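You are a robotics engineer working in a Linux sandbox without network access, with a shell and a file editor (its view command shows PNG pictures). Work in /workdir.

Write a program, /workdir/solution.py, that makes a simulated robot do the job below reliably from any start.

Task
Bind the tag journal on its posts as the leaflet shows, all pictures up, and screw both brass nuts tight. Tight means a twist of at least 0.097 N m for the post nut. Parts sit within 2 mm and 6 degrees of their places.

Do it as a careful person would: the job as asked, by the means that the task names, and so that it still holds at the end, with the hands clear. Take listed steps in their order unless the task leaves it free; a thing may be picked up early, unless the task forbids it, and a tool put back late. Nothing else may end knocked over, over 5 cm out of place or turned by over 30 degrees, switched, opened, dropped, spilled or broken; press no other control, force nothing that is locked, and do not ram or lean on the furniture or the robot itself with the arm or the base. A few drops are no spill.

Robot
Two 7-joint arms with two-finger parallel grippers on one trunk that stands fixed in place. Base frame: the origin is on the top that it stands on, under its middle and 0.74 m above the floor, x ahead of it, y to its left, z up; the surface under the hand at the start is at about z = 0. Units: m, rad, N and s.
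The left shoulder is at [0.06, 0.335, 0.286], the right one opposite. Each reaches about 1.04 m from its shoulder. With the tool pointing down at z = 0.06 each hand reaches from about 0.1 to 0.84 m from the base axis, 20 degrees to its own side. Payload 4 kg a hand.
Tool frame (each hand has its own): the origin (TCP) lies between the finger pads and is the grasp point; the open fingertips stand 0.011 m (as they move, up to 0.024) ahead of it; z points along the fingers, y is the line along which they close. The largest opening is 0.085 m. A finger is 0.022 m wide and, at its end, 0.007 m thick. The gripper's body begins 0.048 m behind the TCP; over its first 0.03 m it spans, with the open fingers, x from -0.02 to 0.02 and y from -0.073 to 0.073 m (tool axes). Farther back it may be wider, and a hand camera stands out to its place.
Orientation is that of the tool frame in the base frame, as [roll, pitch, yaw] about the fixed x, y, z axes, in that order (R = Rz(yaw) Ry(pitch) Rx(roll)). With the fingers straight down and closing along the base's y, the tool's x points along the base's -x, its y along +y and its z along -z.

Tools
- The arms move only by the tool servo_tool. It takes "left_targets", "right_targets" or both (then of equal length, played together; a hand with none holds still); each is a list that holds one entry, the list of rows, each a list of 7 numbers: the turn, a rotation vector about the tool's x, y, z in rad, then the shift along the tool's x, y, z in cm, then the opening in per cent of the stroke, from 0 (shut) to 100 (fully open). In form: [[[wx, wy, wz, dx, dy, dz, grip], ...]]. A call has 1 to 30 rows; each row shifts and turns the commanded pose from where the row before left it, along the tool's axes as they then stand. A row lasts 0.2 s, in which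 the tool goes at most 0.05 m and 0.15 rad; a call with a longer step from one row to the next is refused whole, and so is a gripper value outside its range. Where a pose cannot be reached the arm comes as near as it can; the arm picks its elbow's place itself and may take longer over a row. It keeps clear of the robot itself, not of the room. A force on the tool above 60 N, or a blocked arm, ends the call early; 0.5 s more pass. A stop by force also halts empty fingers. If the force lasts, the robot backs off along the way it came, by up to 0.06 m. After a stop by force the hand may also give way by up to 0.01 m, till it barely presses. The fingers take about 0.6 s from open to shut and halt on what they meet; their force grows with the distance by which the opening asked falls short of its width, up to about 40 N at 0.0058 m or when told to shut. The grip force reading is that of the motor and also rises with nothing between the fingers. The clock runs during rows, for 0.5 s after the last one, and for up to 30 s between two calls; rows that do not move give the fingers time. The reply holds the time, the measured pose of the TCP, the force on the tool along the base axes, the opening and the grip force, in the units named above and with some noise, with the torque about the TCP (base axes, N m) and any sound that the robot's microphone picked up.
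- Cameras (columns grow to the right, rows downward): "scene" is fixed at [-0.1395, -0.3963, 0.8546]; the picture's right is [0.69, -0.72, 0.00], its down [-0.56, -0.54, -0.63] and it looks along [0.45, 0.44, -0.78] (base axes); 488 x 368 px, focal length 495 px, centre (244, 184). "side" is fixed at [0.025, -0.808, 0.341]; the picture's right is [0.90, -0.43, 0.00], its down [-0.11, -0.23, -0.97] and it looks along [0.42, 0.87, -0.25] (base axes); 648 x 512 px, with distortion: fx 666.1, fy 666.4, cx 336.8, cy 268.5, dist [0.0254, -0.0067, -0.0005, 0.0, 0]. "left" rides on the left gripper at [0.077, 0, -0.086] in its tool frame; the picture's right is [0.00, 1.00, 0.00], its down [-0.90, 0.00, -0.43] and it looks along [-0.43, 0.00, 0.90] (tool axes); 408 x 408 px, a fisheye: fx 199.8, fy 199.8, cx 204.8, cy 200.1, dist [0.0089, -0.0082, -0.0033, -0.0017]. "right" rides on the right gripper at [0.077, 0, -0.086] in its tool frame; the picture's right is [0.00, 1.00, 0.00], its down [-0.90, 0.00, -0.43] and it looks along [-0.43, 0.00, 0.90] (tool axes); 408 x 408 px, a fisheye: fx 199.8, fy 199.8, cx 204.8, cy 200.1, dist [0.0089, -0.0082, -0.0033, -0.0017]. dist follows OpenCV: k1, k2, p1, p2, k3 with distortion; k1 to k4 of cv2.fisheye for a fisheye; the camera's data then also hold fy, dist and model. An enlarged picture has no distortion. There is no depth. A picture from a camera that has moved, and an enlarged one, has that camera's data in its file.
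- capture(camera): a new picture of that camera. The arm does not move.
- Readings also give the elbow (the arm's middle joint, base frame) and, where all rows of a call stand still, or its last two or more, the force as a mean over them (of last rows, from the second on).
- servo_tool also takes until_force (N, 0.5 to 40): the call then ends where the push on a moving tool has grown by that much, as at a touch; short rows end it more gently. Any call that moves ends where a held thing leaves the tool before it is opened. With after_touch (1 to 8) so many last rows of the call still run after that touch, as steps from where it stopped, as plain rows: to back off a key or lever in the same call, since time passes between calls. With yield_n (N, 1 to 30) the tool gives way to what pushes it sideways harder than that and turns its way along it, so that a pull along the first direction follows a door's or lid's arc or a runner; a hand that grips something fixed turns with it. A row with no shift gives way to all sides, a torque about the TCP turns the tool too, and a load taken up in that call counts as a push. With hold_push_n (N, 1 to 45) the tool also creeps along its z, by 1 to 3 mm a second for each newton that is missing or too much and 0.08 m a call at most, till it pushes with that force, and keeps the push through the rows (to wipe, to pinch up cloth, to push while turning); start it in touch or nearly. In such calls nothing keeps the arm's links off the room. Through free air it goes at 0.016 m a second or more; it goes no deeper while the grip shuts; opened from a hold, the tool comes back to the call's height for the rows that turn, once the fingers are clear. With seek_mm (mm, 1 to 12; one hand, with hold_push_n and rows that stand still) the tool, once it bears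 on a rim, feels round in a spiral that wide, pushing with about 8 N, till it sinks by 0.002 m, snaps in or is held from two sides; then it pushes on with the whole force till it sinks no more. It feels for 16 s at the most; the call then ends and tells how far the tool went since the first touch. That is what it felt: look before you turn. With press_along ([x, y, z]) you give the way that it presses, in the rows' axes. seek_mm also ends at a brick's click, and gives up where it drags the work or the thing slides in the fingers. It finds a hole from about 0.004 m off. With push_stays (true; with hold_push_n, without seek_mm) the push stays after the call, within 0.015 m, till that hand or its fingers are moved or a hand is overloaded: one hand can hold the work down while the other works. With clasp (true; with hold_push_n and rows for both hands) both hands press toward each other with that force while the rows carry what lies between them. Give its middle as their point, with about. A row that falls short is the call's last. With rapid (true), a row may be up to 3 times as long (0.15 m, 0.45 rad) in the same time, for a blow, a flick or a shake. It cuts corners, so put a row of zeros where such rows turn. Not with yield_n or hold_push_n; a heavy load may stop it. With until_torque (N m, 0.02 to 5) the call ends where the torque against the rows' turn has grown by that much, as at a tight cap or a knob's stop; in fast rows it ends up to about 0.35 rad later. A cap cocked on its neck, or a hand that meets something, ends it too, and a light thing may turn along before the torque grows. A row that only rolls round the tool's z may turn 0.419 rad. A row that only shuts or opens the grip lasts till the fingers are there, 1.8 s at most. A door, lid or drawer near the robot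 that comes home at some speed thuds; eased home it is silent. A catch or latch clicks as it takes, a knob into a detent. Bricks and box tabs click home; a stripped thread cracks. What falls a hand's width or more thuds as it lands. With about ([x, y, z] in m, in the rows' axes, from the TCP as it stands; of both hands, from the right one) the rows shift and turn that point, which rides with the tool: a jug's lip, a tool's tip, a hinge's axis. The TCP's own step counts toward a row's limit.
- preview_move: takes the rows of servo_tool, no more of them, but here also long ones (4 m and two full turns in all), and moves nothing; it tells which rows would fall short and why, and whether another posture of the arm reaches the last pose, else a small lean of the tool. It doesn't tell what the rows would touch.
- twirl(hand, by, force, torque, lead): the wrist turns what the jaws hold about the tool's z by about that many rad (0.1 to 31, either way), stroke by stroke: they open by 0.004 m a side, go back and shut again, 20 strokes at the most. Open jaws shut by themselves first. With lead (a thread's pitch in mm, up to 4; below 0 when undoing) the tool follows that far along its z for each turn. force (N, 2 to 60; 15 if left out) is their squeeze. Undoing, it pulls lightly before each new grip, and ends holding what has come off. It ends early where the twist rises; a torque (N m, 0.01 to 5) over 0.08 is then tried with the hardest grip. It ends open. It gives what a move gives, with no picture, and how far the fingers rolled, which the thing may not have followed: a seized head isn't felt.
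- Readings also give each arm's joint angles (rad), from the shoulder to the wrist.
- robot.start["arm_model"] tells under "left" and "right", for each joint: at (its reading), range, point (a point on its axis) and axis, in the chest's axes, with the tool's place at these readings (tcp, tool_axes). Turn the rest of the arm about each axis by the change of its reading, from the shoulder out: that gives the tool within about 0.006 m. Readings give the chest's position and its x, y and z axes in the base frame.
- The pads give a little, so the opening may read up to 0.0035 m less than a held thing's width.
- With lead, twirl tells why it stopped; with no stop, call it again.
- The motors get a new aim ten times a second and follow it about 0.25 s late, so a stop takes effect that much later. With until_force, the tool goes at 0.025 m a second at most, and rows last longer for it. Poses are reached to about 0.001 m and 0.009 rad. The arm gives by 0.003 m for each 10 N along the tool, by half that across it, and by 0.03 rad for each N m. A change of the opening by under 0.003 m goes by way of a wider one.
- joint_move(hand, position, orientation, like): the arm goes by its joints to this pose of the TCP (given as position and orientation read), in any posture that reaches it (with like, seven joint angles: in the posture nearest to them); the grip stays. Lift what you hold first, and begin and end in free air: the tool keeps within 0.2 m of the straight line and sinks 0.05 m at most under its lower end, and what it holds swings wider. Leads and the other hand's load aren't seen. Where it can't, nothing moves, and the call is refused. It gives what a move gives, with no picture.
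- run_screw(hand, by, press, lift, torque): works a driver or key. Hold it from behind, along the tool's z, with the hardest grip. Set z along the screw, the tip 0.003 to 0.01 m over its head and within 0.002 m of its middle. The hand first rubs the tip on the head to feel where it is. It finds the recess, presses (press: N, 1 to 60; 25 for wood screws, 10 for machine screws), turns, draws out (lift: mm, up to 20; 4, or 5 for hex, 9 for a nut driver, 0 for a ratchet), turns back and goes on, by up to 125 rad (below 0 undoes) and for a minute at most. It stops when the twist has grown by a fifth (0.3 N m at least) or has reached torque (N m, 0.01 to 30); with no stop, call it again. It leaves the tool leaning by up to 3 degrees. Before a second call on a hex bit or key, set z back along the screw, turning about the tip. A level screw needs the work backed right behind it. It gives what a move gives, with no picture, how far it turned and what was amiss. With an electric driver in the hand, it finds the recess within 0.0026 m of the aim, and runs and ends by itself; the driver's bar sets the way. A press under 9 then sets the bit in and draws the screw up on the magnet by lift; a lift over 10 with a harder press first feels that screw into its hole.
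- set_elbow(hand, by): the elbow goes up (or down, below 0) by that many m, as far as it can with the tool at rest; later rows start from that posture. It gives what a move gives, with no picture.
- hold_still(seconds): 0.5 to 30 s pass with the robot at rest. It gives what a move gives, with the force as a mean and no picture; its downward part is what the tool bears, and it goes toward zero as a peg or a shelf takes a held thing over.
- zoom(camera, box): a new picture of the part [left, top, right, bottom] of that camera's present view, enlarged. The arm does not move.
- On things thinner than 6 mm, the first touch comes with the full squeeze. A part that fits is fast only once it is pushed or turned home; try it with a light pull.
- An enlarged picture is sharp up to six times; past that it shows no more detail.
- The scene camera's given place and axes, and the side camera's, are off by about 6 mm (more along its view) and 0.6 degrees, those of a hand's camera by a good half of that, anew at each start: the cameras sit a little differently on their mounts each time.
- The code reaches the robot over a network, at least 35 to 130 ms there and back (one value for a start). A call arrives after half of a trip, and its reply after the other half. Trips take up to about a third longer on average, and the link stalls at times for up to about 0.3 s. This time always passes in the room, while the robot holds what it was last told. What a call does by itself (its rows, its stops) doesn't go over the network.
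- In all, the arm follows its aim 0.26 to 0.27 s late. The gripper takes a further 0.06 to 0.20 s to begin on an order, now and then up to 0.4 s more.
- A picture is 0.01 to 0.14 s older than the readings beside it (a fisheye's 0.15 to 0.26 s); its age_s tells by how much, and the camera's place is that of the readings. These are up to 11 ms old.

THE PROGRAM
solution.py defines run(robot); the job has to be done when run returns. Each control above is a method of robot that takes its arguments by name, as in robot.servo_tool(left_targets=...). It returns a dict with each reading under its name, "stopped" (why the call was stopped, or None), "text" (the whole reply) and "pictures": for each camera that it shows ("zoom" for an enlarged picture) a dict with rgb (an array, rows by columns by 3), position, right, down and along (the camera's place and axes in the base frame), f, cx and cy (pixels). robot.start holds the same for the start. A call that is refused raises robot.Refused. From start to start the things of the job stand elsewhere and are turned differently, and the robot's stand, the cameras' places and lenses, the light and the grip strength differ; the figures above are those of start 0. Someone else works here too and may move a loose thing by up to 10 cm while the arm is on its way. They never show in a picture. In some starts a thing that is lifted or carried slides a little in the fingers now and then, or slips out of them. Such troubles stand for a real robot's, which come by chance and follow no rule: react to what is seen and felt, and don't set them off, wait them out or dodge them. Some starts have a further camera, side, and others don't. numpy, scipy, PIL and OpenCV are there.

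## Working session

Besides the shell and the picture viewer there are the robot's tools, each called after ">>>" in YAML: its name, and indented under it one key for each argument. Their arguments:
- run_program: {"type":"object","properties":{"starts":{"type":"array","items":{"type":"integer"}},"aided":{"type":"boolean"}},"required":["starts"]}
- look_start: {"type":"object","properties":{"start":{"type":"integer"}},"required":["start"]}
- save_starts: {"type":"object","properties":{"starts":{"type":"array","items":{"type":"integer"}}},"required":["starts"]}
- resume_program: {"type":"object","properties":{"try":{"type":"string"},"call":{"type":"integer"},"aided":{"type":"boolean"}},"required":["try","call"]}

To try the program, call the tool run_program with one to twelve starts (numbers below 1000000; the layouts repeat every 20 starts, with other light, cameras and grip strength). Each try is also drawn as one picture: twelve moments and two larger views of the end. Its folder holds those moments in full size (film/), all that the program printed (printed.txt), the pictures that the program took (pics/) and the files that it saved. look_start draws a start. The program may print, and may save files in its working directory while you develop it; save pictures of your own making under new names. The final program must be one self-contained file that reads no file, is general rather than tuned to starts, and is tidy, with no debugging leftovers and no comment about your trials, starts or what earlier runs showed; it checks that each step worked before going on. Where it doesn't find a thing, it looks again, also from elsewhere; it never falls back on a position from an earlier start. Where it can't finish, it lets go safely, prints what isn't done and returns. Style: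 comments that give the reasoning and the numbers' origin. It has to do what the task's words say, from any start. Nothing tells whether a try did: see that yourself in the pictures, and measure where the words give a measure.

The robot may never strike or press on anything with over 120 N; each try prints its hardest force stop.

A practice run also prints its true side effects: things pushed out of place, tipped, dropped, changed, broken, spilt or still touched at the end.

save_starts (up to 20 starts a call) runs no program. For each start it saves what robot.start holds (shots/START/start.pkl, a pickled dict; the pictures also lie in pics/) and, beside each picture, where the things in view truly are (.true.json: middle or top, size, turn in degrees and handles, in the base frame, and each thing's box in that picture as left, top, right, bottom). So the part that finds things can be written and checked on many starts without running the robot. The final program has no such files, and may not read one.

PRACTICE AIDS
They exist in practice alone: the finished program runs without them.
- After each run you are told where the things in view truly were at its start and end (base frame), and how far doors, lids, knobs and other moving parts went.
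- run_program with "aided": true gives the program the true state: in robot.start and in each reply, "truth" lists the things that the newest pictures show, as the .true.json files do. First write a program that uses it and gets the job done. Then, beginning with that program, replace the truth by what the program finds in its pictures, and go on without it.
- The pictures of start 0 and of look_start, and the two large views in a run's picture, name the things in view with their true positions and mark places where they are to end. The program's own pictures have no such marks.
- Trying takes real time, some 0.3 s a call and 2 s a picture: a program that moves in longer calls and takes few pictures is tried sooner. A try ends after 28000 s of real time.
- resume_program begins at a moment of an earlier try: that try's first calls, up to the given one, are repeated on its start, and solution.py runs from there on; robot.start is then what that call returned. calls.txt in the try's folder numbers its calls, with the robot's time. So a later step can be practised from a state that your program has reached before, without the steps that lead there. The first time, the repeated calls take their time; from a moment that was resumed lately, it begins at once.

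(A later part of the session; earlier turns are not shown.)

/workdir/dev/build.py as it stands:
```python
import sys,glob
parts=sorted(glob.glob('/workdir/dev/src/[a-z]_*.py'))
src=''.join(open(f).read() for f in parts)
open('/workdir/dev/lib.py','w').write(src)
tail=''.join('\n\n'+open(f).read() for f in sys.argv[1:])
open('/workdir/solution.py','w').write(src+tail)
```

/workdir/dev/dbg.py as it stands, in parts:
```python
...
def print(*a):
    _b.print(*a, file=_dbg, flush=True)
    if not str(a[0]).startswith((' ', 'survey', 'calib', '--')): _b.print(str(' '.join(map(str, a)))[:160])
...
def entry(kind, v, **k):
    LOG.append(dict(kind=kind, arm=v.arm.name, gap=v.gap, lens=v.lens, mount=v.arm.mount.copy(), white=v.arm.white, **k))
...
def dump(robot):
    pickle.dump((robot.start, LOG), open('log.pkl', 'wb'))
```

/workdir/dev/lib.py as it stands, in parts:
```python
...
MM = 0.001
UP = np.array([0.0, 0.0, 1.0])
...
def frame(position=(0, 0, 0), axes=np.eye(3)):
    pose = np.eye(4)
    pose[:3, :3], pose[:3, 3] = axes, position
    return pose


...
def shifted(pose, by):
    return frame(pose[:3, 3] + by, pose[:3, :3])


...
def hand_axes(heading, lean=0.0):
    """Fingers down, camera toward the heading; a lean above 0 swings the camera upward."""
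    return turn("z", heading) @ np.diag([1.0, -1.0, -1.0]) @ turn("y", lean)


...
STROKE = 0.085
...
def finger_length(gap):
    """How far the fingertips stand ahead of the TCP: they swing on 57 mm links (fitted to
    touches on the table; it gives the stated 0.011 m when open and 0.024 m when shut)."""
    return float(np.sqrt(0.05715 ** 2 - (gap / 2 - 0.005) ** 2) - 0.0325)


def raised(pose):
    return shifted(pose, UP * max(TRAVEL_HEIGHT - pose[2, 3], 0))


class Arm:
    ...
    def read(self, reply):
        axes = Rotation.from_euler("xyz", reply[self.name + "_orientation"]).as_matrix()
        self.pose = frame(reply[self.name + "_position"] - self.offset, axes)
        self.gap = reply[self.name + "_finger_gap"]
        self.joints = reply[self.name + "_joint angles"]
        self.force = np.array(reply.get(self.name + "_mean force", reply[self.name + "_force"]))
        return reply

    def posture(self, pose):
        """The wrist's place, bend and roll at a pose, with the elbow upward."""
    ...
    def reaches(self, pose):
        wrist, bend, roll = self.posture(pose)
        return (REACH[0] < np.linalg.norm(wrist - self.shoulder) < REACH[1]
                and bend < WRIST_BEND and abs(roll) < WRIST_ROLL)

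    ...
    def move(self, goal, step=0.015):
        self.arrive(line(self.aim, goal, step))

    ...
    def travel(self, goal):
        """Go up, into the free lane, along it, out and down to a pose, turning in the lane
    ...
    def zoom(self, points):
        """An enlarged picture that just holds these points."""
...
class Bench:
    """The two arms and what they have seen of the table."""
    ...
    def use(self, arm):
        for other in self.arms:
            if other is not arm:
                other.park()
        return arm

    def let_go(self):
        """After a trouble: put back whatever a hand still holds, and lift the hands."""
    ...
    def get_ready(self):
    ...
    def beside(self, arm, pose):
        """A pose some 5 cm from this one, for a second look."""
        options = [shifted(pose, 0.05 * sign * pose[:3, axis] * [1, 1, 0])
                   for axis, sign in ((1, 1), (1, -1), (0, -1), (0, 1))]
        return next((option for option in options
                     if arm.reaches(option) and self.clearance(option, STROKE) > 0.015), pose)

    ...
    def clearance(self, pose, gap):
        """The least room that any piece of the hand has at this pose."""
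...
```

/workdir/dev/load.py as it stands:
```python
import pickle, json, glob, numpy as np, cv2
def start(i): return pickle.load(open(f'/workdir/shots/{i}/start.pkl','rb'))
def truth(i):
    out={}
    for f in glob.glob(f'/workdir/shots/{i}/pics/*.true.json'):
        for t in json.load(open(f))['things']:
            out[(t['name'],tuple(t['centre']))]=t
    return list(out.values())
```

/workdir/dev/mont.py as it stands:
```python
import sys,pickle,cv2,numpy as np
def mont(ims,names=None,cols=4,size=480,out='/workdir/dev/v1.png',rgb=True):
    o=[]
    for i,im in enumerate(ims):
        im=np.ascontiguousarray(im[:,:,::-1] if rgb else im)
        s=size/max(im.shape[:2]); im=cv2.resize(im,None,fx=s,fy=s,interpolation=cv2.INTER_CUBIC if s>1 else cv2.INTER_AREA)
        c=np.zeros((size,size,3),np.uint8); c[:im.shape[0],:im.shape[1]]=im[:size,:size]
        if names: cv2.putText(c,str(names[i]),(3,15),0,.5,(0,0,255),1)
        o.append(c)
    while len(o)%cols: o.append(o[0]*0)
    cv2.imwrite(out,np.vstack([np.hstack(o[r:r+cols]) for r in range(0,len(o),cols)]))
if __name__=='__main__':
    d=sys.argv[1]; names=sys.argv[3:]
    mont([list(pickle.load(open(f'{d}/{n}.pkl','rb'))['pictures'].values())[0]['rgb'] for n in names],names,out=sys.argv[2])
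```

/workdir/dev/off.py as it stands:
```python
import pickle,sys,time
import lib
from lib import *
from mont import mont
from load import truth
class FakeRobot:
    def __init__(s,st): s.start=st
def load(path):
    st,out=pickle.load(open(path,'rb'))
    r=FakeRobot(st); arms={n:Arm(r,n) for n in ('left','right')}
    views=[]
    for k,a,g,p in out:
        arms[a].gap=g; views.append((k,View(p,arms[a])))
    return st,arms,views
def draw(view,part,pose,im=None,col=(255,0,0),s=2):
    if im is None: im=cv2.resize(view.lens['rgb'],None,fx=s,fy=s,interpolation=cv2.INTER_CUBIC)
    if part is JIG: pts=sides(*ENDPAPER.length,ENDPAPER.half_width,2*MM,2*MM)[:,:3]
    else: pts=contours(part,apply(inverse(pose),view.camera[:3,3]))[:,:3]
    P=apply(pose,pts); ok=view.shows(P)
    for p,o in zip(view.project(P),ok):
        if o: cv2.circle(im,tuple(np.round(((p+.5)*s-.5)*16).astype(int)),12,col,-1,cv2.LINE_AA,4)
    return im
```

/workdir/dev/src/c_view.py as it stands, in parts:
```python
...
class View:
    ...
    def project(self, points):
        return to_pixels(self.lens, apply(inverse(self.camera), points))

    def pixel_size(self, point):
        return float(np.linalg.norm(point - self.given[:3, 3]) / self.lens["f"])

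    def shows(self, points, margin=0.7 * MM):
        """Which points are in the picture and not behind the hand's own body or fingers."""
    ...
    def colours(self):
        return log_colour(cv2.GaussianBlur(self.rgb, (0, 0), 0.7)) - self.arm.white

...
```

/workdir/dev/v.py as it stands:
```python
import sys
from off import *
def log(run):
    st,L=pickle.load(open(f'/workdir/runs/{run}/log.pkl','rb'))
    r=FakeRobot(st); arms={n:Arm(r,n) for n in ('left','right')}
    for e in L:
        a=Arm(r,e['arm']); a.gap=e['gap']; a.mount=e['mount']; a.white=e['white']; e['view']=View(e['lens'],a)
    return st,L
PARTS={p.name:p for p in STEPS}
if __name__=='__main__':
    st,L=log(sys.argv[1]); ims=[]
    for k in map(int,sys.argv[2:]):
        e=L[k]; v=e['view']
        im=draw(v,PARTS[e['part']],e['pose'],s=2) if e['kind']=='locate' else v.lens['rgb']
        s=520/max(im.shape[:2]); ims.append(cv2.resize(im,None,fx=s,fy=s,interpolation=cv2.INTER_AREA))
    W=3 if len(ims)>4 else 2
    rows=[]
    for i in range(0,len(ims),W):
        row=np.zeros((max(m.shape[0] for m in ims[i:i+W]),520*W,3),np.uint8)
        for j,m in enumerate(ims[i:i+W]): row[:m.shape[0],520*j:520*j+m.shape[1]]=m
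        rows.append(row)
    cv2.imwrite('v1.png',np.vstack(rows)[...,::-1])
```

View /workdir/start0/pics/000_scene.png

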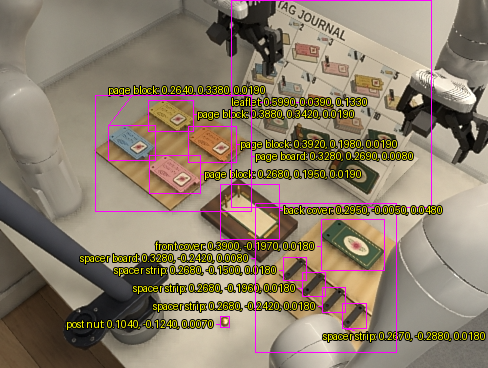

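```bash
cd /workdir/dev; python3 - <<'E'
from load import *
for i in range(20):
    T=truth(i)
    nuts=sorted({(tuple(t['centre']),t['tilt']) for t in T if t['name']=='post nut'})
    jig=[t for t in T if t['name']=='back cover'][0]
    lf=[t for t in T if t['name']=='leaflet']
    print(i,'jig',jig['centre'][:2],jig['yaw'],'leaf',lf[0]['centre'][:2] if lf else None,nuts)
names=set()
for i in range(60):
    for t in truth(i): names.add(t['name'])
print(names)
E
ls ../runs/004_start0/*.pkl; cat ../runs/004_start0/calls.txt | head -60
```

```text
0 jig [0.295, -0.005] -90.0 leaf [0.599, 0.039] [((0.104, -0.124, 0.007), 0), ((0.211, -0.244, 0.015), 0)]
1 jig [0.245, 0.095] -90.0 leaf [0.535, 0.108] [((0.139, -0.038, 0.007), 0), ((0.391, -0.269, 0.015), 0)]
2 jig [0.245, 0.045] -90.0 leaf [0.559, 0.024] [((0.332, -0.237, 0.015), 0), ((0.553, -0.282, 0.007), 0)]
3 jig [0.245, 0.195] -90.0 leaf [0.553, 0.305] [((0.327, -0.227, 0.01), 0), ((0.412, 0.251, 0.007), 0)]
4 jig [0.295, -0.005] -90.0 leaf [0.601, 0.077] [((0.199, -0.359, 0.015), 0), ((0.38, -0.114, 0.007), 180)]
5 jig [0.295, 0.095] -90.0 leaf [0.596, 0.163] [((0.192, -0.258, 0.007), 0), ((0.359, -0.247, 0.015), 0)]
6 jig [0.295, 0.095] -90.0 leaf [0.601, 0.113] [((0.202, 0.12, 0.007), 0), ((0.213, -0.284, 0.015), 0)]
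7 jig [0.245, 0.095] -90.0 leaf [0.554, 0.126] [((0.136, 0.036, 0.007), 0), ((0.389, -0.035, 0.015), 0)]
8 jig [0.295, -0.005] -90.0 leaf [0.594, 0.054] [((0.318, -0.469, 0.01), 0), ((0.49, -0.392, 0.007), 180)]
9 jig [0.245, -0.005] -90.0 leaf [0.537, -0.077] [((0.396, -0.297, 0.015), 0), ((0.406, 0.011, 0.007), 0)]
10 jig [0.245, 0.045] -90.0 leaf [0.548, 0.003] [((0.123, -0.222, 0.007), 0), ((0.204, -0.065, 0.007), 0)]
11 jig [0.245, 0.145] -90.0 leaf [0.547, 0.132] [((0.437, -0.122, 0.007), 0), ((0.507, -0.208, 0.007), 0)]
12 jig [0.295, 0.045] -90.0 leaf [0.596, 0.01] [((0.452, -0.004, 0.007), 0), ((0.458, -0.102, 0.015), 0)]
13 jig [0.295, 0.095] -90.0 leaf [0.595, 0.078] [((0.205, -0.248, 0.015), 0), ((0.388, 0.03, 0.007), 0)]
14 jig [0.295, 0.195] -90.0 leaf [0.592, 0.174] [((0.17, -0.184, 0.007), 180), ((0.215, -0.131, 0.015), 0)]
15 jig [0.295, 0.095] -90.0 leaf [0.592, 0.02] [((0.157, -0.345, 0.01), 0), ((0.449, -0.041, 0.015), 0)]
16 jig [0.295, 0.145] -90.0 leaf None [((0.198, 0.172, 0.007), 0), ((0.329, -0.057, 0.015), 0)]
17 jig [0.295, -0.005] -90.0 leaf [0.613, 0.017] [((0.453, 0.032, 0.007), 0), ((0.499, -0.27, 0.007), 0)]
18 jig [0.295, 0.095] -90.0 leaf [0.605, -0.012] [((0.143, -0.062, 0.007), 0), ((0.305, -0.015, 0.007), 0)]
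19 jig [0.245, 0.195] -90.0 leaf [0.553, 0.276] [((0.207, -0.28, 0.01), 0), ((0.272, -0.08, 0.015), 0)]
{'leaflet', 'back cover', 'spacer strip', 'post nut', 'front cover', 'leather strip', 'page block', 'page board', 'binding jig', 'spacer board'}
../runs/004_start0/c0.pkl
../runs/004_start0/c1.pkl
../runs/004_start0/g0.pkl
../runs/004_start0/g1.pkl
../runs/004_start0/g2.pkl
../runs/004_start0/g3.pkl
../runs/004_start0/g4.pkl
../runs/004_start0/g5.pkl
../runs/004_start0/g6.pkl
../runs/004_start0/j0.pkl
../runs/004_start0/j1.pkl
../runs/004_start0/j2.pkl
../runs/004_start0/j3.pkl
../runs/004_start0/l0.pkl
../runs/004_start0/n0.pkl
../runs/004_start0/n1.pkl
../runs/004_start0/p0.pkl
../runs/004_start0/p1.pkl
../runs/004_start0/p2.pkl
../runs/004_start0/p3.pkl
../runs/004_start0/p4.pkl
../runs/004_start0/p5.pkl
../runs/004_start0/p6.pkl
../runs/004_start0/s0.pkl
../runs/004_start0/s1.pkl
1 3.3 s servo_tool
2 3.4 s preview_move
3 3.4 s preview_move
4 3.5 s preview_move
5 3.5 s preview_move
6 5.2 s servo_tool
7 6.6 s servo_tool
8 7.6 s hold_still
9 7.7 s zoom
10 7.7 s zoom
11 9.5 s servo_tool
12 10.6 s hold_still
13 10.6 s zoom
14 10.7 s zoom
15 12.4 s servo_tool
16 13.5 s hold_still
17 13.5 s zoom
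18 13.6 s zoom
19 14.6 s servo_tool
20 15.6 s hold_still
21 15.7 s zoom
22 16.6 s servo_tool
23 17.7 s hold_still
24 17.7 s zoom
25 19.0 s servo_tool
26 20.1 s hold_still
27 20.1 s zoom
28 20.1 s zoom
29 22.3 s servo_tool
30 23.4 s hold_still
31 25.6 s servo_tool
32 26.7 s hold_still
33 26.7 s zoom
34 28.1 s servo_tool
35 29.1 s hold_still
36 29.2 s zoom
37 31.9 s servo_tool
38 32.9 s hold_still
39 33.0 s zoom
40 33.7 s servo_tool
41 34.8 s hold_still
42 34.8 s zoom
43 35.6 s servo_tool
44 36.7 s hold_still
45 36.7 s zoom
46 38.0 s servo_tool
47 39.0 s hold_still
48 39.1 s zoom
49 40.1 s servo_tool
50 41.1 s hold_still
51 41.1 s zoom
52 42.7 s servo_tool
53 45.7 s servo_tool
54 48.5 s servo_tool
55 51.5 s servo_tool
56 53.0 s servo_tool
57 54.1 s hold_still
58 54.1 s zoom
59 55.8 s servo_tool
60 56.9 s hold_still
```

```bash
cd /workdir/dev; python3 - <<'E'
import pickle,numpy as np,cv2
from mont import mont
ims=[]
for n in ('n0','n1'):
    d=pickle.load(open(f'../runs/004_start0/{n}.pkl','rb'))
    p=list(d['pictures'].values())[0]
    print(n,p['rgb'].shape,p['f'],p['position'],p['along'],d.get('right_position'),d.get('right_orientation'))
    ims.append(p['rgb'])
mont(ims,cols=2,size=700)
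E
python3 -c "
import pickle
d=pickle.load(open('/workdir/runs/004_start0/n0.pkl','rb')); print(d['text'])"
```

```text
n0 (408, 408, 3) 1238.2 [ 0.2689 -0.1814  0.1359] [-0.0032 -0.4326 -0.9015] None None
n1 (408, 408, 3) 1260.7 [ 0.2679 -0.1826  0.1365] [-0.0088 -0.4379 -0.899 ] None None
6.20 times; it has an f, cx and cy of its own
```

View /workdir/dev/v1.png

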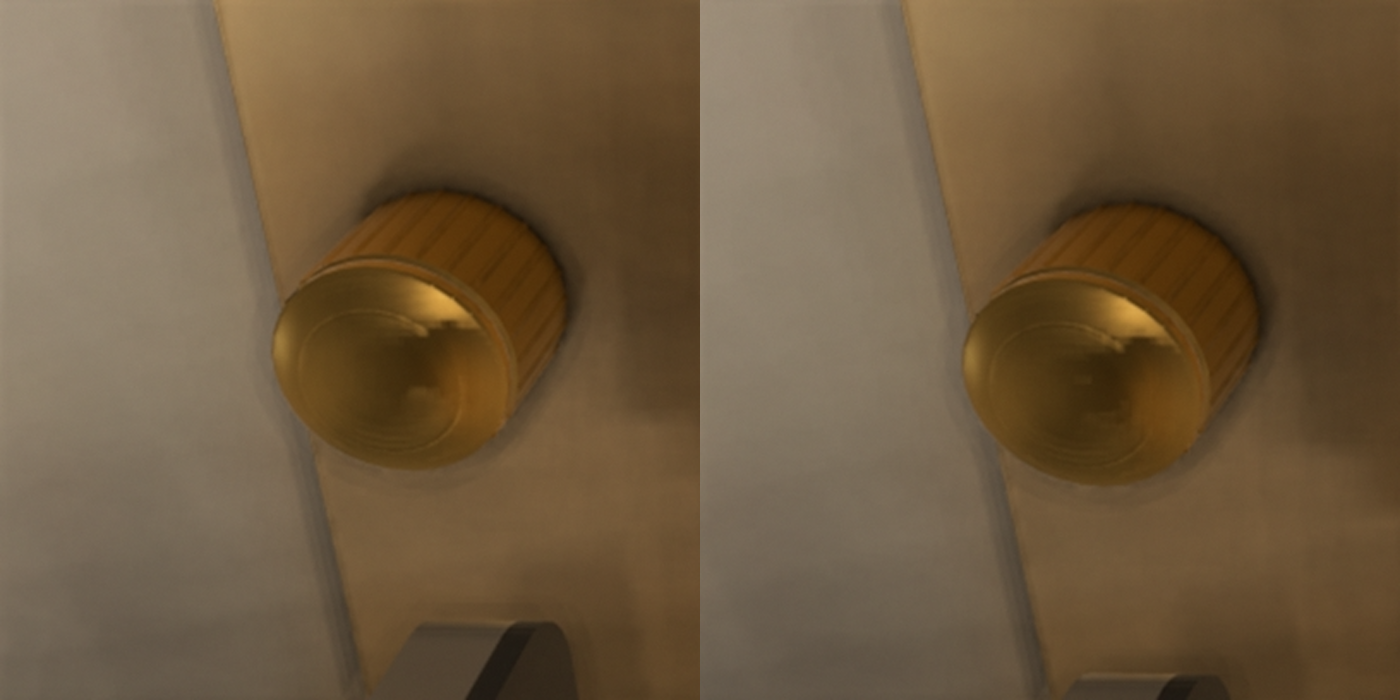

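```bash
cd /workdir/dev; cat > n1.py <<'E'
from v import *
ims=[];names=[]
def addview(v,c,name):
    px=v.project(np.array(c)); h=int(.022/v.pixel_size(np.array(c)))
    if not v.shows(np.array([c]))[0]: return
    M=np.array([[1,0,-(px[0]-h)],[0,1,-(px[1]-h)]],float)*(120/h)
    ims.append(cv2.warpAffine(v.lens['rgb'],M,(240,240),flags=cv2.INTER_CUBIC)); names.append(name)
    b=np.clip(-v.colours()[...,1]/1.2,0,1)
    ims.append(cv2.applyColorMap((cv2.warpAffine(b.astype(np.float32),M,(240,240))*255).astype(np.uint8),cv2.COLORMAP_JET)[...,::-1]); names.append('')
for s in (6,38,48,15):
    d=pickle.load(open(f'/workdir/runs/012_start{s}/data.pkl','rb'))
    print(type(d),len(d),[type(x) for x in d], type(d[1][0]), len(d[1][0]))
    break
for run,s in (('020_start1',1),('020_start3',3),('020_start19',19)):
    st,L=log(run)
    nuts={tuple(t['centre']) for t in truth(s) if t['name']=='post nut'}
    tiles=[e for e in L if e['kind']=='tile'][:10]
    for c in nuts:
        n=len(ims)
        for e in tiles:
            if len(ims)<n+4: addview(e['view'],c,f'{s}')
mont(ims,names,cols=8,size=200)
E
python3 n1.py
```

```text
<class 'tuple'> 2 [<class 'dict'>, <class 'list'>] <class 'tuple'> 4
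```

View /workdir/dev/v1.png

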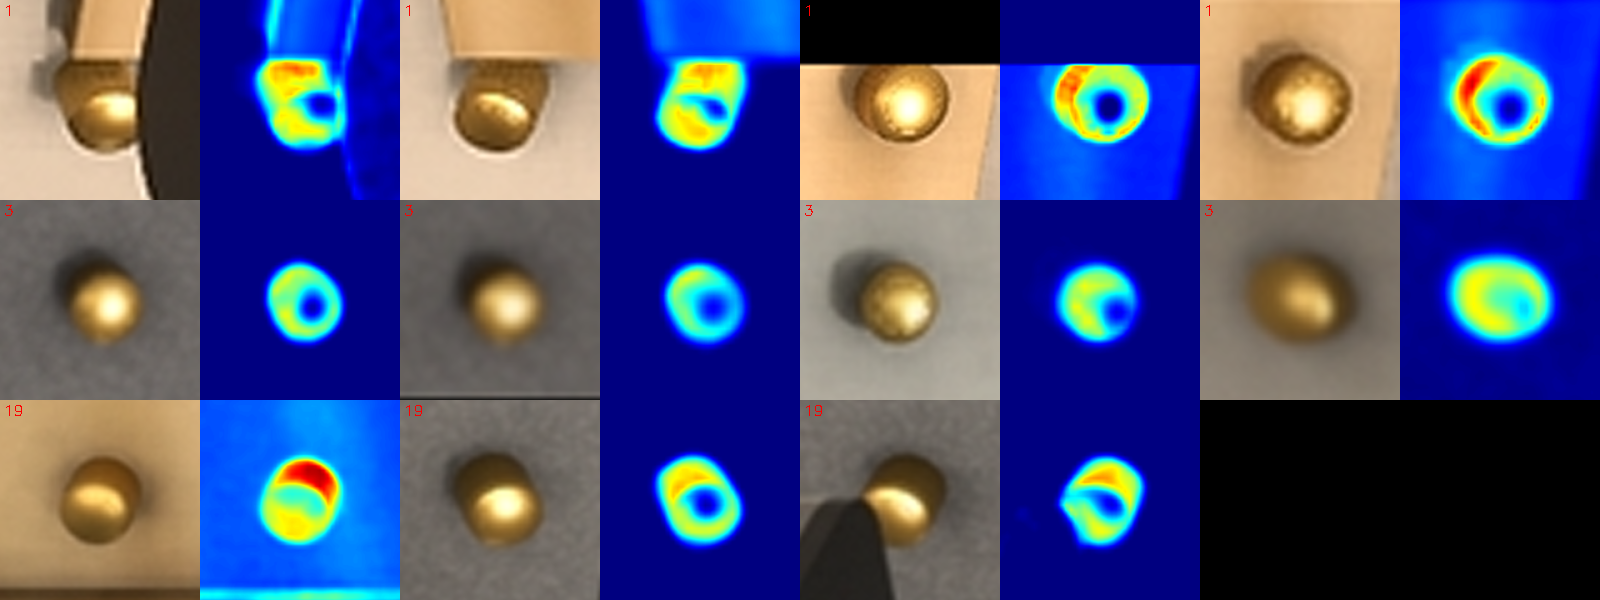

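```bash
cd /workdir/dev; python3 - <<'E'
from load import *
import numpy as np
for i in range(20):
    T=truth(i)+truth(i+20)+truth(i+40)
    nuts=sorted({(tuple(t['centre']),t['tilt']) for t in truth(i) if t['name']=='post nut'})
    out=[]
    for c,tilt in nuts:
        ds={}
        for t in T:
            if t['name'] in('spacer board','page board','binding jig','back cover'):
                a=np.radians(t['yaw']); R=np.array([[np.cos(a),np.sin(a)],[-np.sin(a),np.cos(a)]])
                p=R@(np.array(c[:2])-t['centre'][:2]); h=np.array(t['size'][:2])/2
                if t['name']=='back cover': h=np.array([.084,.057])
                d=abs(p)-h; s=np.linalg.norm(np.maximum(d,0)) if d.max()>0 else d.max()
                if s<.03: ds[t['name'][:6]]=(round(s*1e3),np.round(p*1e3).astype(int).tolist())
        out.append((c,tilt,ds))
    print(i,out)
print([t for t in truth(1)+truth(21)+truth(3) if 'board' in t['name'] or 'jig' in t['name']][:4])
E
python3 - <<'E'
import sys; sys.path.insert(0,'/workdir/dev')
import os; os.chdir('/workdir/dev')
from v import *
st,L=log('020_start1')
tiles=[e for e in L if e['kind']=='tile']
print(len(tiles))
mont([e['view'].lens['rgb'] for e in tiles[-10:]],cols=5,size=400)
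E
```

```text
0 [((0.104, -0.124, 0.007), 0, {}), ((0.211, -0.244, 0.015), 0, {'spacer': (-14, [2, -116])})]
1 [((0.139, -0.038, 0.007), 0, {'spacer': (11, [-122, -141])}), ((0.391, -0.269, 0.015), 0, {'spacer': (-19, [109, 111])})]
2 [((0.332, -0.237, 0.015), 0, {'spacer': (-82, [48, 46])}), ((0.553, -0.282, 0.007), 0, {})]
3 [((0.327, -0.227, 0.01), 0, {}), ((0.412, 0.251, 0.007), 0, {})]
4 [((0.199, -0.359, 0.015), 0, {'spacer': (-1, [91, -129])}), ((0.38, -0.114, 0.007), 180, {'spacer': (24, [-154, 52])})]
5 [((0.192, -0.258, 0.007), 0, {'spacer': (8, [98, -138])}), ((0.359, -0.247, 0.015), 0, {'spacer': (-43, [87, 29])})]
6 [((0.202, 0.12, 0.007), 0, {}), ((0.213, -0.284, 0.015), 0, {'spacer': (-10, [120, -115])})]
7 [((0.136, 0.036, 0.007), 0, {}), ((0.389, -0.035, 0.015), 0, {'spacer': (-19, [-104, 111])})]
8 [((0.318, -0.469, 0.01), 0, {}), ((0.49, -0.392, 0.007), 180, {})]
9 [((0.396, -0.297, 0.015), 0, {'spacer': (-13, [28, 117])}), ((0.406, 0.011, 0.007), 0, {})]
10 [((0.123, -0.222, 0.007), 0, {'spacer': (27, [12, -157])}), ((0.204, -0.065, 0.007), 0, {'spacer': (15, [-145, -76]), 'back c': (26, [110, -41]), 'bindin': (25, [110, -41])})]
11 [((0.437, -0.122, 0.007), 0, {'spacer': (27, [12, 157])}), ((0.507, -0.208, 0.007), 0, {})]
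12 [((0.452, -0.004, 0.007), 0, {}), ((0.458, -0.102, 0.015), 0, {'spacer': (-2, [-108, 128])})]
13 [((0.205, -0.248, 0.015), 0, {'spacer': (-5, [88, -125])}), ((0.388, 0.03, 0.007), 0, {})]
14 [((0.17, -0.184, 0.007), 180, {}), ((0.215, -0.131, 0.015), 0, {'spacer': (-15, [71, -115])})]
15 [((0.157, -0.345, 0.01), 0, {}), ((0.449, -0.041, 0.015), 0, {'spacer': (-11, [-119, 119])})]
16 [((0.198, 0.172, 0.007), 0, {}), ((0.329, -0.057, 0.015), 0, {'spacer': (-86, [-44, 0])})]
17 [((0.453, 0.032, 0.007), 0, {}), ((0.499, -0.27, 0.007), 0, {})]
18 [((0.143, -0.062, 0.007), 0, {}), ((0.305, -0.015, 0.007), 0, {'spacer': (15, [-145, -25]), 'back c': (26, [110, 10]), 'bindin': (25, [110, 10])})]
19 [((0.207, -0.28, 0.01), 0, {}), ((0.272, -0.08, 0.015), 0, {'spacer': (-110, [20, -8])})]
[{'name': 'spacer board', 'centre': [0.28, -0.16, 0.008], 'size': [0.26, 0.26, 0.016], 'yaw': -90.0, 'tilt': 0, 'foot_top_z': [0.0, 0.016], 'box': [-15, 24, 84, 154]}, {'name': 'binding jig', 'centre': [0.245, 0.095, 0.014], 'size': [0.17, 0.116, 0.029], 'yaw': -90.0, 'tilt': 0, 'foot_top_z': [0.0, 0.029], 'box': [32, 19, 131, 98]}, {'name': 'page board', 'centre': [0.281, 0.375, 0.008], 'size': [0.26, 0.26, 0.016], 'yaw': -89.0, 'tilt': 0, 'foot_top_z': [0.0, 0.016], 'box': [140, 23, 310, 150]}, {'name': 'spacer board', 'centre': [0.28, -0.16, 0.008], 'size': [0.26, 0.26, 0.016], 'yaw': -90.0, 'tilt': 0, 'foot_top_z': [0.0, 0.016], 'box': [-17, 39, 85, 170]}]
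10
```

View /workdir/dev/v1.png

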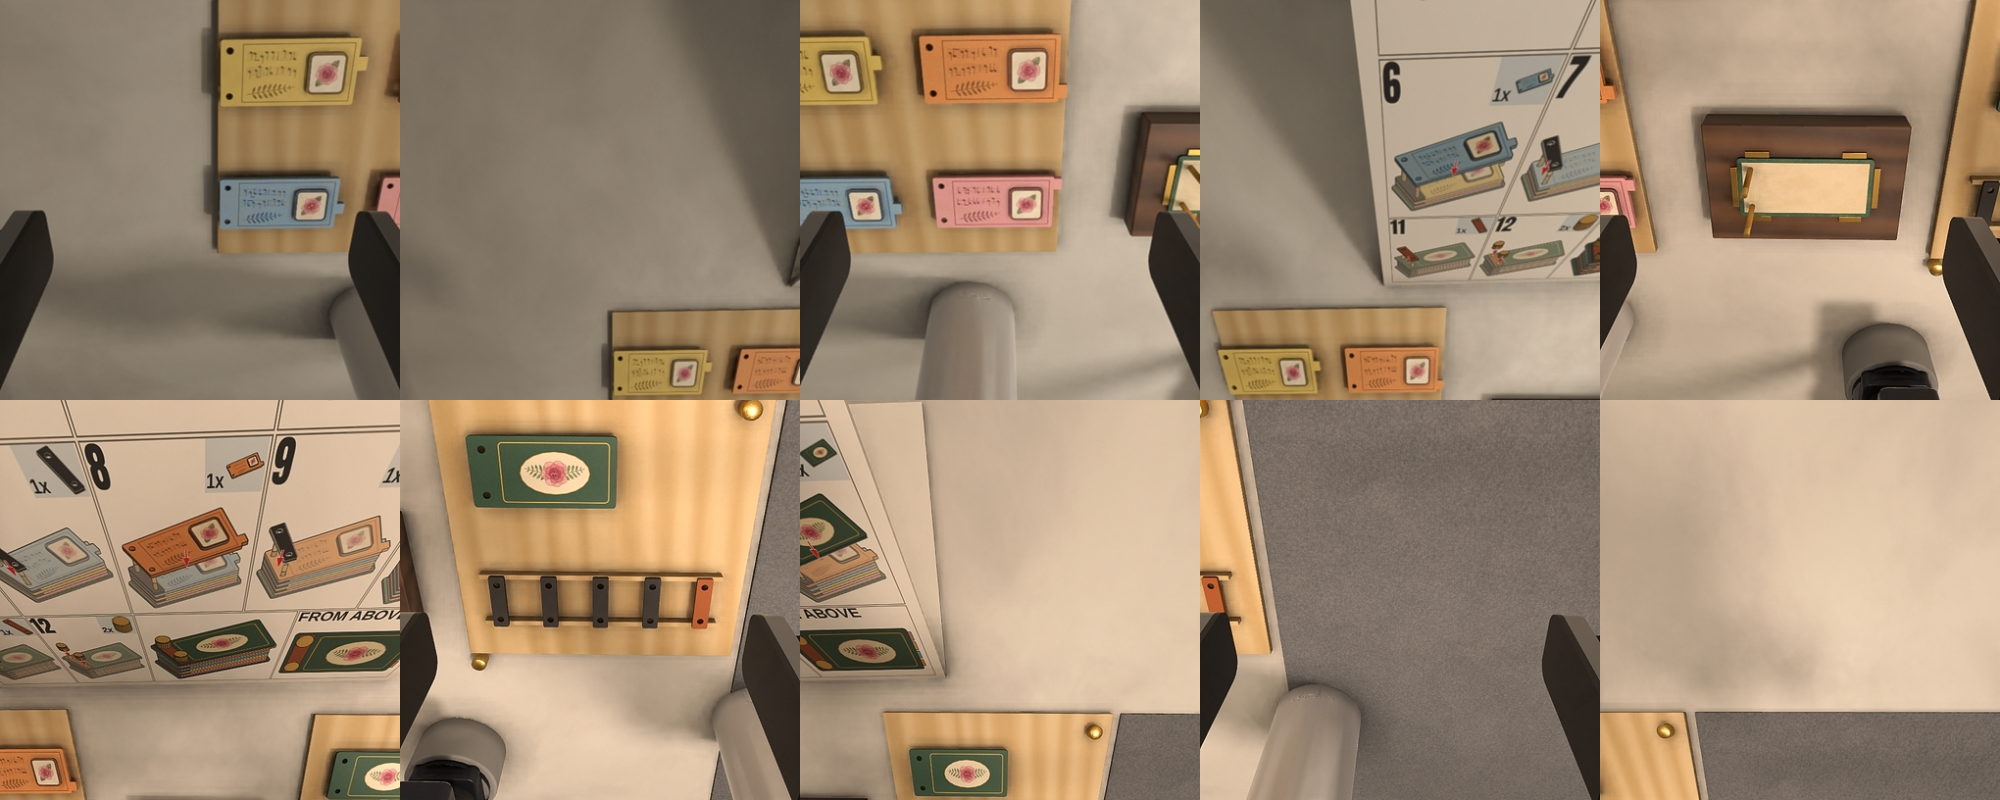

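```bash
cd /workdir/dev; cat > src/e_nut.py <<'E'
NUT_RADIUS, NUT_HEIGHT = 0.0075, 0.014
NUT_WIDTH = 2 * NUT_RADIUS


E
python3 - <<'E'
from load import *
T={i:sorted({(tuple(t['centre']),t['tilt']) for t in truth(i) if t['name']=='post nut'}) for i in range(20)}
J={i:[t for t in truth(i) if t['name']=='back cover'][0]['centre'][:2] for i in range(20)}
open('nuttruth.py','w').write(f'NUTS={T!r}\nJIGS={J!r}\n')
E
cat > t_nutpics.py <<'E'
exec(open('/workdir/dev/nuttruth.py').read())
def nut_grips(bench, c):
    for arm in bench.arms:
        for lean in np.arange(-0.6, 0.61, 0.1):
            for heading in np.arange(-np.pi, np.pi, np.pi / 6):
                axes = hand_axes(heading, lean)
                pose = frame(c + UP * max(-3 * MM, 0.011 * abs(np.sin(lean)) - 6 * MM) - axes[:, 2] * finger_length(NUT_WIDTH), axes)
                if arm.reaches(pose) and arm.reaches(raised(pose)):
                    room = min(bench.clearance(pose, 0.027), bench.clearance(raised(pose), 0.027))
                    if room > 0:
                        yield abs(lean) + 0.03 * abs(arm.posture(pose)[2]) + 0.3 * np.linalg.norm(c - arm.shoulder) + 20 * max(0.035 - room, 0), arm, pose, (round(heading, 2), round(lean, 2), round(room, 3))
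def run(robot):
    bench = Bench(robot)
    seen = [t['centre'] for t in robot.start['truth'] if t['name'] == 'post nut']
    L = min(NUTS, key=lambda k: sum(min(np.linalg.norm(np.array(c) - n[0]) for n in NUTS[k]) for c in seen))
    try:
        bench.get_ready()
        for c, tilt in NUTS[L]:
            c = np.array(c)
            opts = sorted(nut_grips(bench, c), key=lambda o: o[0])
            if not opts: print('NO GRIP', c); continue
            _, arm, pose, info = opts[0]
            print('nut', L, c, tilt, arm.name, info)
            box = c + np.array([[x, y, z] for x in (-.015, .015) for y in (-.015, .015) for z in (-.007, .007)])
            bench.use(arm).opening = 0.027 / STROKE * 100
            try:
                for k, p in enumerate([bench.beside(arm, raised(pose)), raised(pose), shifted(pose, UP * 0.025)]):
                    arm.travel(p) if k == 0 else arm.move(p)
                    entry('nut', arm.zoom(box), c=c, tilt=tilt, k=k)
                arm.move(raised(pose))
            except Trouble as t: print('TROUBLE', t); bench.let_go()
    except Trouble as t: print('GIVE UP', t)
    finally:
        dump(robot)
E
python3 build.py dbg.py t_nutpics.py
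```

```text
(no output)
```

>>> run_program:
  starts: [4,14,15,8,10,12]
  aided: true

```text
start 4: the program ran to its end; ended at 193 s after 73 calls; force stops 0; side effects: none; picture: runs/021_start4/film.png
truly, at the start (base frame, m): page block middle [0.26, 0.157, 0.019], turned -88.0 degrees; spacer strip middle [0.268, -0.176, 0.018], turned -90.0 degrees; page block middle [0.38, 0.306, 0.019], turned -88.0 degrees; spacer strip middle [0.268, -0.222, 0.018], turned -90.0 degrees; page block middle [0.256, 0.301, 0.019], turned -88.0 degrees; spacer strip middle [0.268, -0.268, 0.018], turned -90.0 degrees; page block middle [0.384, 0.162, 0.019], turned -88.0 degrees; spacer strip middle [0.268, -0.314, 0.018], turned -90.0 degrees; front cover middle [0.39, -0.223, 0.018], turned -90.0 degrees; leather strip middle [0.268, -0.36, 0.018], turned -90.0 degrees; post nut middle [0.199, -0.359, 0.015], turned -2.0 degrees; post nut middle [0.38, -0.114, 0.007], turned -72.0 degrees; leaflet middle [0.601, 0.077, 0.133], turned -87.0 degrees; back cover middle [0.295, -0.005, 0.048], turned -90.0 degrees; spacer board middle [0.328, -0.268, 0.008], turned -90.0 degrees; page board middle [0.32, 0.232, 0.008], turned -88.0 degrees
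truly, at the end (base frame, m): page block middle [0.26, 0.157, 0.019], turned -88.0 degrees; spacer strip middle [0.268, -0.176, 0.018], turned -90.0 degrees; page block middle [0.38, 0.306, 0.019], turned -88.0 degrees; spacer strip middle [0.268, -0.222, 0.018], turned -90.0 degrees; page block middle [0.256, 0.301, 0.019], turned -88.0 degrees; spacer strip middle [0.268, -0.268, 0.018], turned -90.0 degrees; page block middle [0.384, 0.162, 0.019], turned -88.0 degrees; spacer strip middle [0.268, -0.314, 0.018], turned -90.0 degrees; front cover middle [0.39, -0.223, 0.018], turned -90.0 degrees; leather strip middle [0.268, -0.36, 0.018], turned -90.0 degrees; post nut middle [0.199, -0.359, 0.015], turned -2.0 degrees; post nut middle [0.477, -0.089, 0.007], turned -71.0 degrees; back cover middle [0.295, -0.005, 0.048], turned -90.0 degrees; binding jig middle [0.295, -0.005, 0.014], turned -90.0 degrees; spacer board middle [0.328, -0.268, 0.008], turned -90.0 degrees; leaflet middle [0.601, 0.077, 0.133], turned -87.0 degrees
nut 4 [ 0.199 -0.359  0.015] 0 left (np.float64(0.52), np.float64(-0.1), 0.036)
nut 4 [ 0.38  -0.114  0.007] 180 right (np.float64(2.09), np.float64(-0.0), 0.024)

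start 14: the program ran to its end; ended at 172 s after 68 calls; force stops 0; side effects: none; picture: runs/021_start14/film.png
truly, at the start (base frame, m): page block middle [0.27, 0.363, 0.019], turned -92.0 degrees; spacer strip middle [0.27, 0.032, 0.018], turned -90.0 degrees; page block middle [0.398, 0.503, 0.019], turned -92.0 degrees; spacer strip middle [0.27, -0.014, 0.018], turned -90.0 degrees; page block middle [0.274, 0.507, 0.019], turned -92.0 degrees; spacer strip middle [0.27, -0.06, 0.018], turned -90.0 degrees; page block middle [0.394, 0.359, 0.019], turned -92.0 degrees; spacer strip middle [0.27, -0.106, 0.018], turned -90.0 degrees; front cover middle [0.392, -0.015, 0.018], turned -90.0 degrees; leather strip middle [0.27, -0.152, 0.018], turned -90.0 degrees; post nut middle [0.215, -0.131, 0.015], turned 84.0 degrees; post nut middle [0.17, -0.184, 0.007], turned -22.0 degrees; spacer board middle [0.33, -0.06, 0.008], turned -90.0 degrees; page board middle [0.334, 0.433, 0.008], turned -92.0 degrees; back cover middle [0.295, 0.195, 0.048], turned -90.0 degrees; leaflet middle [0.592, 0.174, 0.133], turned -93.0 degrees
truly, at the end (base frame, m): page block middle [0.27, 0.363, 0.019], turned -92.0 degrees; spacer strip middle [0.27, 0.032, 0.018], turned -90.0 degrees; page block middle [0.398, 0.503, 0.019], turned -92.0 degrees; spacer strip middle [0.27, -0.014, 0.018], turned -90.0 degrees; page block middle [0.274, 0.507, 0.019], turned -92.0 degrees; spacer strip middle [0.27, -0.06, 0.018], turned -90.0 degrees; page block middle [0.394, 0.359, 0.019], turned -92.0 degrees; spacer strip middle [0.27, -0.106, 0.018], turned -90.0 degrees; front cover middle [0.392, -0.015, 0.018], turned -90.0 degrees; leather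 strip middle [0.27, -0.152, 0.018], turned -90.0 degrees; post nut middle [0.215, -0.131, 0.015], turned 84.0 degrees; post nut middle [0.17, -0.184, 0.007], turned -22.0 degrees; spacer board middle [0.33, -0.06, 0.008], turned -90.0 degrees; page board middle [0.334, 0.433, 0.008], turned -92.0 degrees; back cover middle [0.295, 0.195, 0.048], turned -90.0 degrees; binding jig middle [0.295, 0.195, 0.014], turned -90.0 degrees
nut 14 [ 0.17  -0.184  0.007] 180 left (np.float64(-1.57), np.float64(-0.0), 0.045)
nut 14 [ 0.215 -0.131  0.015] 0 right (np.float64(1.05), np.float64(-0.0), 0.056)

start 15: the program ran to its end; ended at 176 s after 71 calls; force stops 0; side effects: none; picture: runs/021_start15/film.png
truly, at the start (base frame, m): page block middle [0.274, 0.265, 0.019], turned -88.0 degrees; spacer strip middle [0.27, -0.068, 0.018], turned -90.0 degrees; page block middle [0.392, 0.414, 0.019], turned -88.0 degrees; spacer strip middle [0.27, -0.114, 0.018], turned -90.0 degrees; page block middle [0.269, 0.409, 0.019], turned -88.0 degrees; spacer strip middle [0.27, -0.16, 0.018], turned -90.0 degrees; page block middle [0.398, 0.27, 0.019], turned -88.0 degrees; spacer strip middle [0.27, -0.206, 0.018], turned -90.0 degrees; front cover middle [0.392, -0.115, 0.018], turned -90.0 degrees; leather strip middle [0.27, -0.252, 0.018], turned -90.0 degrees; post nut middle [0.157, -0.345, 0.01], turned 176.0 degrees; post nut middle [0.449, -0.041, 0.015], turned -85.0 degrees; leaflet middle [0.592, 0.02, 0.133], turned -92.0 degrees; back cover middle [0.295, 0.095, 0.048], turned -90.0 degrees; spacer board middle [0.33, -0.16, 0.008], turned -90.0 degrees; binding jig middle [0.295, 0.095, 0.014], turned -90.0 degrees
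truly, at the end (base frame, m): page block middle [0.274, 0.265, 0.019], turned -88.0 degrees; spacer strip middle [0.27, -0.068, 0.018], turned -90.0 degrees; page block middle [0.392, 0.414, 0.019], turned -88.0 degrees; spacer strip middle [0.27, -0.114, 0.018], turned -90.0 degrees; page block middle [0.269, 0.409, 0.019], turned -88.0 degrees; spacer strip middle [0.27, -0.16, 0.018], turned -90.0 degrees; page block middle [0.398, 0.27, 0.019], turned -88.0 degrees; spacer strip middle [0.27, -0.206, 0.018], turned -90.0 degrees; front cover middle [0.392, -0.115, 0.018], turned -90.0 degrees; leather strip middle [0.27, -0.252, 0.018], turned -90.0 degrees; post nut middle [0.157, -0.345, 0.01], turned 176.0 degrees; post nut middle [0.449, -0.041, 0.015], turned -85.0 degrees; leaflet middle [0.592, 0.02, 0.133], turned -92.0 degrees; spacer board middle [0.33, -0.16, 0.008], turned -90.0 degrees; back cover middle [0.295, 0.095, 0.048], turned -90.0 degrees; binding jig middle [0.295, 0.095, 0.014], turned -90.0 degrees
nut 15 [ 0.157 -0.345  0.01 ] 0 right (np.float64(-0.0), np.float64(-0.5), 0.032)
nut 15 [ 0.449 -0.041  0.015] 0 right (np.float64(-3.14), np.float64(-0.0), 0.036)

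start 8: the program ran to its end; ended at 162 s after 68 calls; force stops 0; side effects: none; picture: runs/021_start8/film.png
truly, at the start (base frame, m): page block middle [0.266, 0.175, 0.019], turned -89.0 degrees; spacer strip middle [0.27, -0.168, 0.018], turned -90.0 degrees; page block middle [0.389, 0.32, 0.019], turned -89.0 degrees; spacer strip middle [0.27, -0.214, 0.018], turned -90.0 degrees; page block middle [0.265, 0.319, 0.019], turned -89.0 degrees; spacer strip middle [0.27, -0.26, 0.018], turned -90.0 degrees; page block middle [0.39, 0.176, 0.019], turned -89.0 degrees; spacer strip middle [0.27, -0.306, 0.018], turned -90.0 degrees; front cover middle [0.392, -0.215, 0.018], turned -90.0 degrees; leather strip middle [0.27, -0.352, 0.018], turned -90.0 degrees; post nut middle [0.49, -0.392, 0.007], turned 138.0 degrees; post nut middle [0.318, -0.469, 0.01], turned -34.0 degrees; spacer board middle [0.33, -0.26, 0.008], turned -90.0 degrees; back cover middle [0.295, -0.005, 0.048], turned -90.0 degrees; leaflet middle [0.594, 0.054, 0.133], turned -89.0 degrees; binding jig middle [0.295, -0.005, 0.014], turned -90.0 degrees
truly, at the end (base frame, m): page block middle [0.266, 0.175, 0.019], turned -89.0 degrees; spacer strip middle [0.27, -0.168, 0.018], turned -90.0 degrees; page block middle [0.389, 0.32, 0.019], turned -89.0 degrees; spacer strip middle [0.27, -0.214, 0.018], turned -90.0 degrees; page block middle [0.265, 0.319, 0.019], turned -89.0 degrees; spacer strip middle [0.27, -0.26, 0.018], turned -90.0 degrees; page block middle [0.39, 0.176, 0.019], turned -89.0 degrees; spacer strip middle [0.27, -0.306, 0.018], turned -90.0 degrees; front cover middle [0.392, -0.215, 0.018], turned -90.0 degrees; leather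 strip middle [0.27, -0.352, 0.018], turned -90.0 degrees; post nut middle [0.49, -0.392, 0.007], turned 138.0 degrees; post nut middle [0.318, -0.469, 0.01], turned -34.0 degrees; spacer board middle [0.33, -0.26, 0.008], turned -90.0 degrees; page board middle [0.327, 0.248, 0.008], turned -89.0 degrees; fabric ink pot middle [0.65, -0.765, 0.028], turned -100.0 degrees; back cover middle [0.295, -0.005, 0.048], turned -90.0 degrees
nut 8 [ 0.318 -0.469  0.01 ] 0 right (np.float64(-0.52), np.float64(-0.0), 0.051)
nut 8 [ 0.49  -0.392  0.007] 180 right (np.float64(-0.0), np.float64(-0.0), 0.048)

start 10: the program ran to its end; ended at 173 s after 70 calls; force stops 0; side effects: none; picture: runs/021_start10/film.png
truly, at the start (base frame, m): page block middle [0.217, 0.247, 0.019], turned -85.0 degrees; spacer strip middle [0.22, -0.118, 0.018], turned -90.0 degrees; page block middle [0.329, 0.401, 0.019], turned -85.0 degrees; spacer strip middle [0.22, -0.164, 0.018], turned -90.0 degrees; page block middle [0.205, 0.391, 0.019], turned -85.0 degrees; spacer strip middle [0.22, -0.21, 0.018], turned -90.0 degrees; page block middle [0.341, 0.257, 0.019], turned -85.0 degrees; spacer strip middle [0.22, -0.256, 0.018], turned -90.0 degrees; front cover middle [0.342, -0.165, 0.018], turned -90.0 degrees; leather strip middle [0.22, -0.302, 0.018], turned -90.0 degrees; post nut middle [0.123, -0.222, 0.007], turned 148.0 degrees; post nut middle [0.204, -0.065, 0.007], turned -18.0 degrees; leaflet middle [0.548, 0.003, 0.133], turned -92.0 degrees; spacer board middle [0.28, -0.21, 0.008], turned -90.0 degrees; page board middle [0.273, 0.325, 0.008], turned -85.0 degrees; back cover middle [0.245, 0.045, 0.048], turned -90.0 degrees
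truly, at the end (base frame, m): page block middle [0.217, 0.247, 0.019], turned -85.0 degrees; spacer strip middle [0.22, -0.118, 0.018], turned -90.0 degrees; page block middle [0.329, 0.401, 0.019], turned -85.0 degrees; spacer strip middle [0.22, -0.164, 0.018], turned -90.0 degrees; page block middle [0.205, 0.391, 0.019], turned -85.0 degrees; spacer strip middle [0.22, -0.21, 0.018], turned -90.0 degrees; page block middle [0.341, 0.257, 0.019], turned -85.0 degrees; spacer strip middle [0.22, -0.256, 0.018], turned -90.0 degrees; front cover middle [0.342, -0.165, 0.018], turned -90.0 degrees; leather strip middle [0.22, -0.302, 0.018], turned -90.0 degrees; post nut middle [0.123, -0.222, 0.007], turned 148.0 degrees; post nut middle [0.204, -0.065, 0.007], turned -18.0 degrees; back cover middle [0.245, 0.045, 0.048], turned -90.0 degrees; binding jig middle [0.245, 0.045, 0.014], turned -90.0 degrees; spacer board middle [0.28, -0.21, 0.008], turned -90.0 degrees; leaflet middle [0.548, 0.003, 0.133], turned -92.0 degrees
nut 10 [ 0.123 -0.222  0.007] 0 right (np.float64(1.05), np.float64(-0.4), 0.043)
nut 10 [ 0.204 -0.065  0.007] 0 right (np.float64(1.57), np.float64(-0.0), 0.013)

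start 12: the program ran to its end; ended at 183 s after 71 calls; force stops 0; side effects: none; picture: runs/021_start12/film.png
truly, at the start (base frame, m): page block middle [0.268, 0.227, 0.019], turned -91.0 degrees; spacer strip middle [0.27, -0.118, 0.018], turned -90.0 degrees; page block middle [0.395, 0.368, 0.019], turned -91.0 degrees; spacer strip middle [0.27, -0.164, 0.018], turned -90.0 degrees; page block middle [0.271, 0.371, 0.019], turned -91.0 degrees; spacer strip middle [0.27, -0.21, 0.018], turned -90.0 degrees; page block middle [0.392, 0.224, 0.019], turned -91.0 degrees; spacer strip middle [0.27, -0.256, 0.018], turned -90.0 degrees; front cover middle [0.392, -0.165, 0.018], turned -90.0 degrees; leather strip middle [0.27, -0.302, 0.018], turned -90.0 degrees; post nut middle [0.452, -0.004, 0.007], turned 170.0 degrees; post nut middle [0.458, -0.102, 0.015], turned 162.0 degrees; page board middle [0.331, 0.298, 0.008], turned -91.0 degrees; leaflet middle [0.596, 0.01, 0.133], turned -92.0 degrees; back cover middle [0.295, 0.045, 0.048], turned -90.0 degrees; spacer board middle [0.33, -0.21, 0.008], turned -90.0 degrees
truly, at the end (base frame, m): page block middle [0.268, 0.227, 0.019], turned -91.0 degrees; spacer strip middle [0.27, -0.118, 0.018], turned -90.0 degrees; page block middle [0.395, 0.368, 0.019], turned -91.0 degrees; spacer strip middle [0.27, -0.164, 0.018], turned -90.0 degrees; page block middle [0.271, 0.371, 0.019], turned -91.0 degrees; spacer strip middle [0.27, -0.21, 0.018], turned -90.0 degrees; page block middle [0.392, 0.224, 0.019], turned -91.0 degrees; spacer strip middle [0.27, -0.256, 0.018], turned -90.0 degrees; front cover middle [0.392, -0.165, 0.018], turned -90.0 degrees;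 leather strip middle [0.27, -0.302, 0.018], turned -90.0 degrees; post nut middle [0.452, -0.004, 0.007], turned 170.0 degrees; post nut middle [0.458, -0.102, 0.015], turned 162.0 degrees; leaflet middle [0.596, 0.01, 0.133], turned -92.0 degrees; spacer board middle [0.33, -0.21, 0.008], turned -90.0 degrees; back cover middle [0.295, 0.045, 0.048], turned -90.0 degrees; binding jig middle [0.295, 0.045, 0.014], turned -90.0 degrees
nut 12 [ 0.452 -0.004  0.007] 0 right (np.float64(-3.14), np.float64(-0.0), 0.031)
nut 12 [ 0.458 -0.102  0.015] 0 left (np.float64(-3.14), np.float64(-0.0), 0.028)
```

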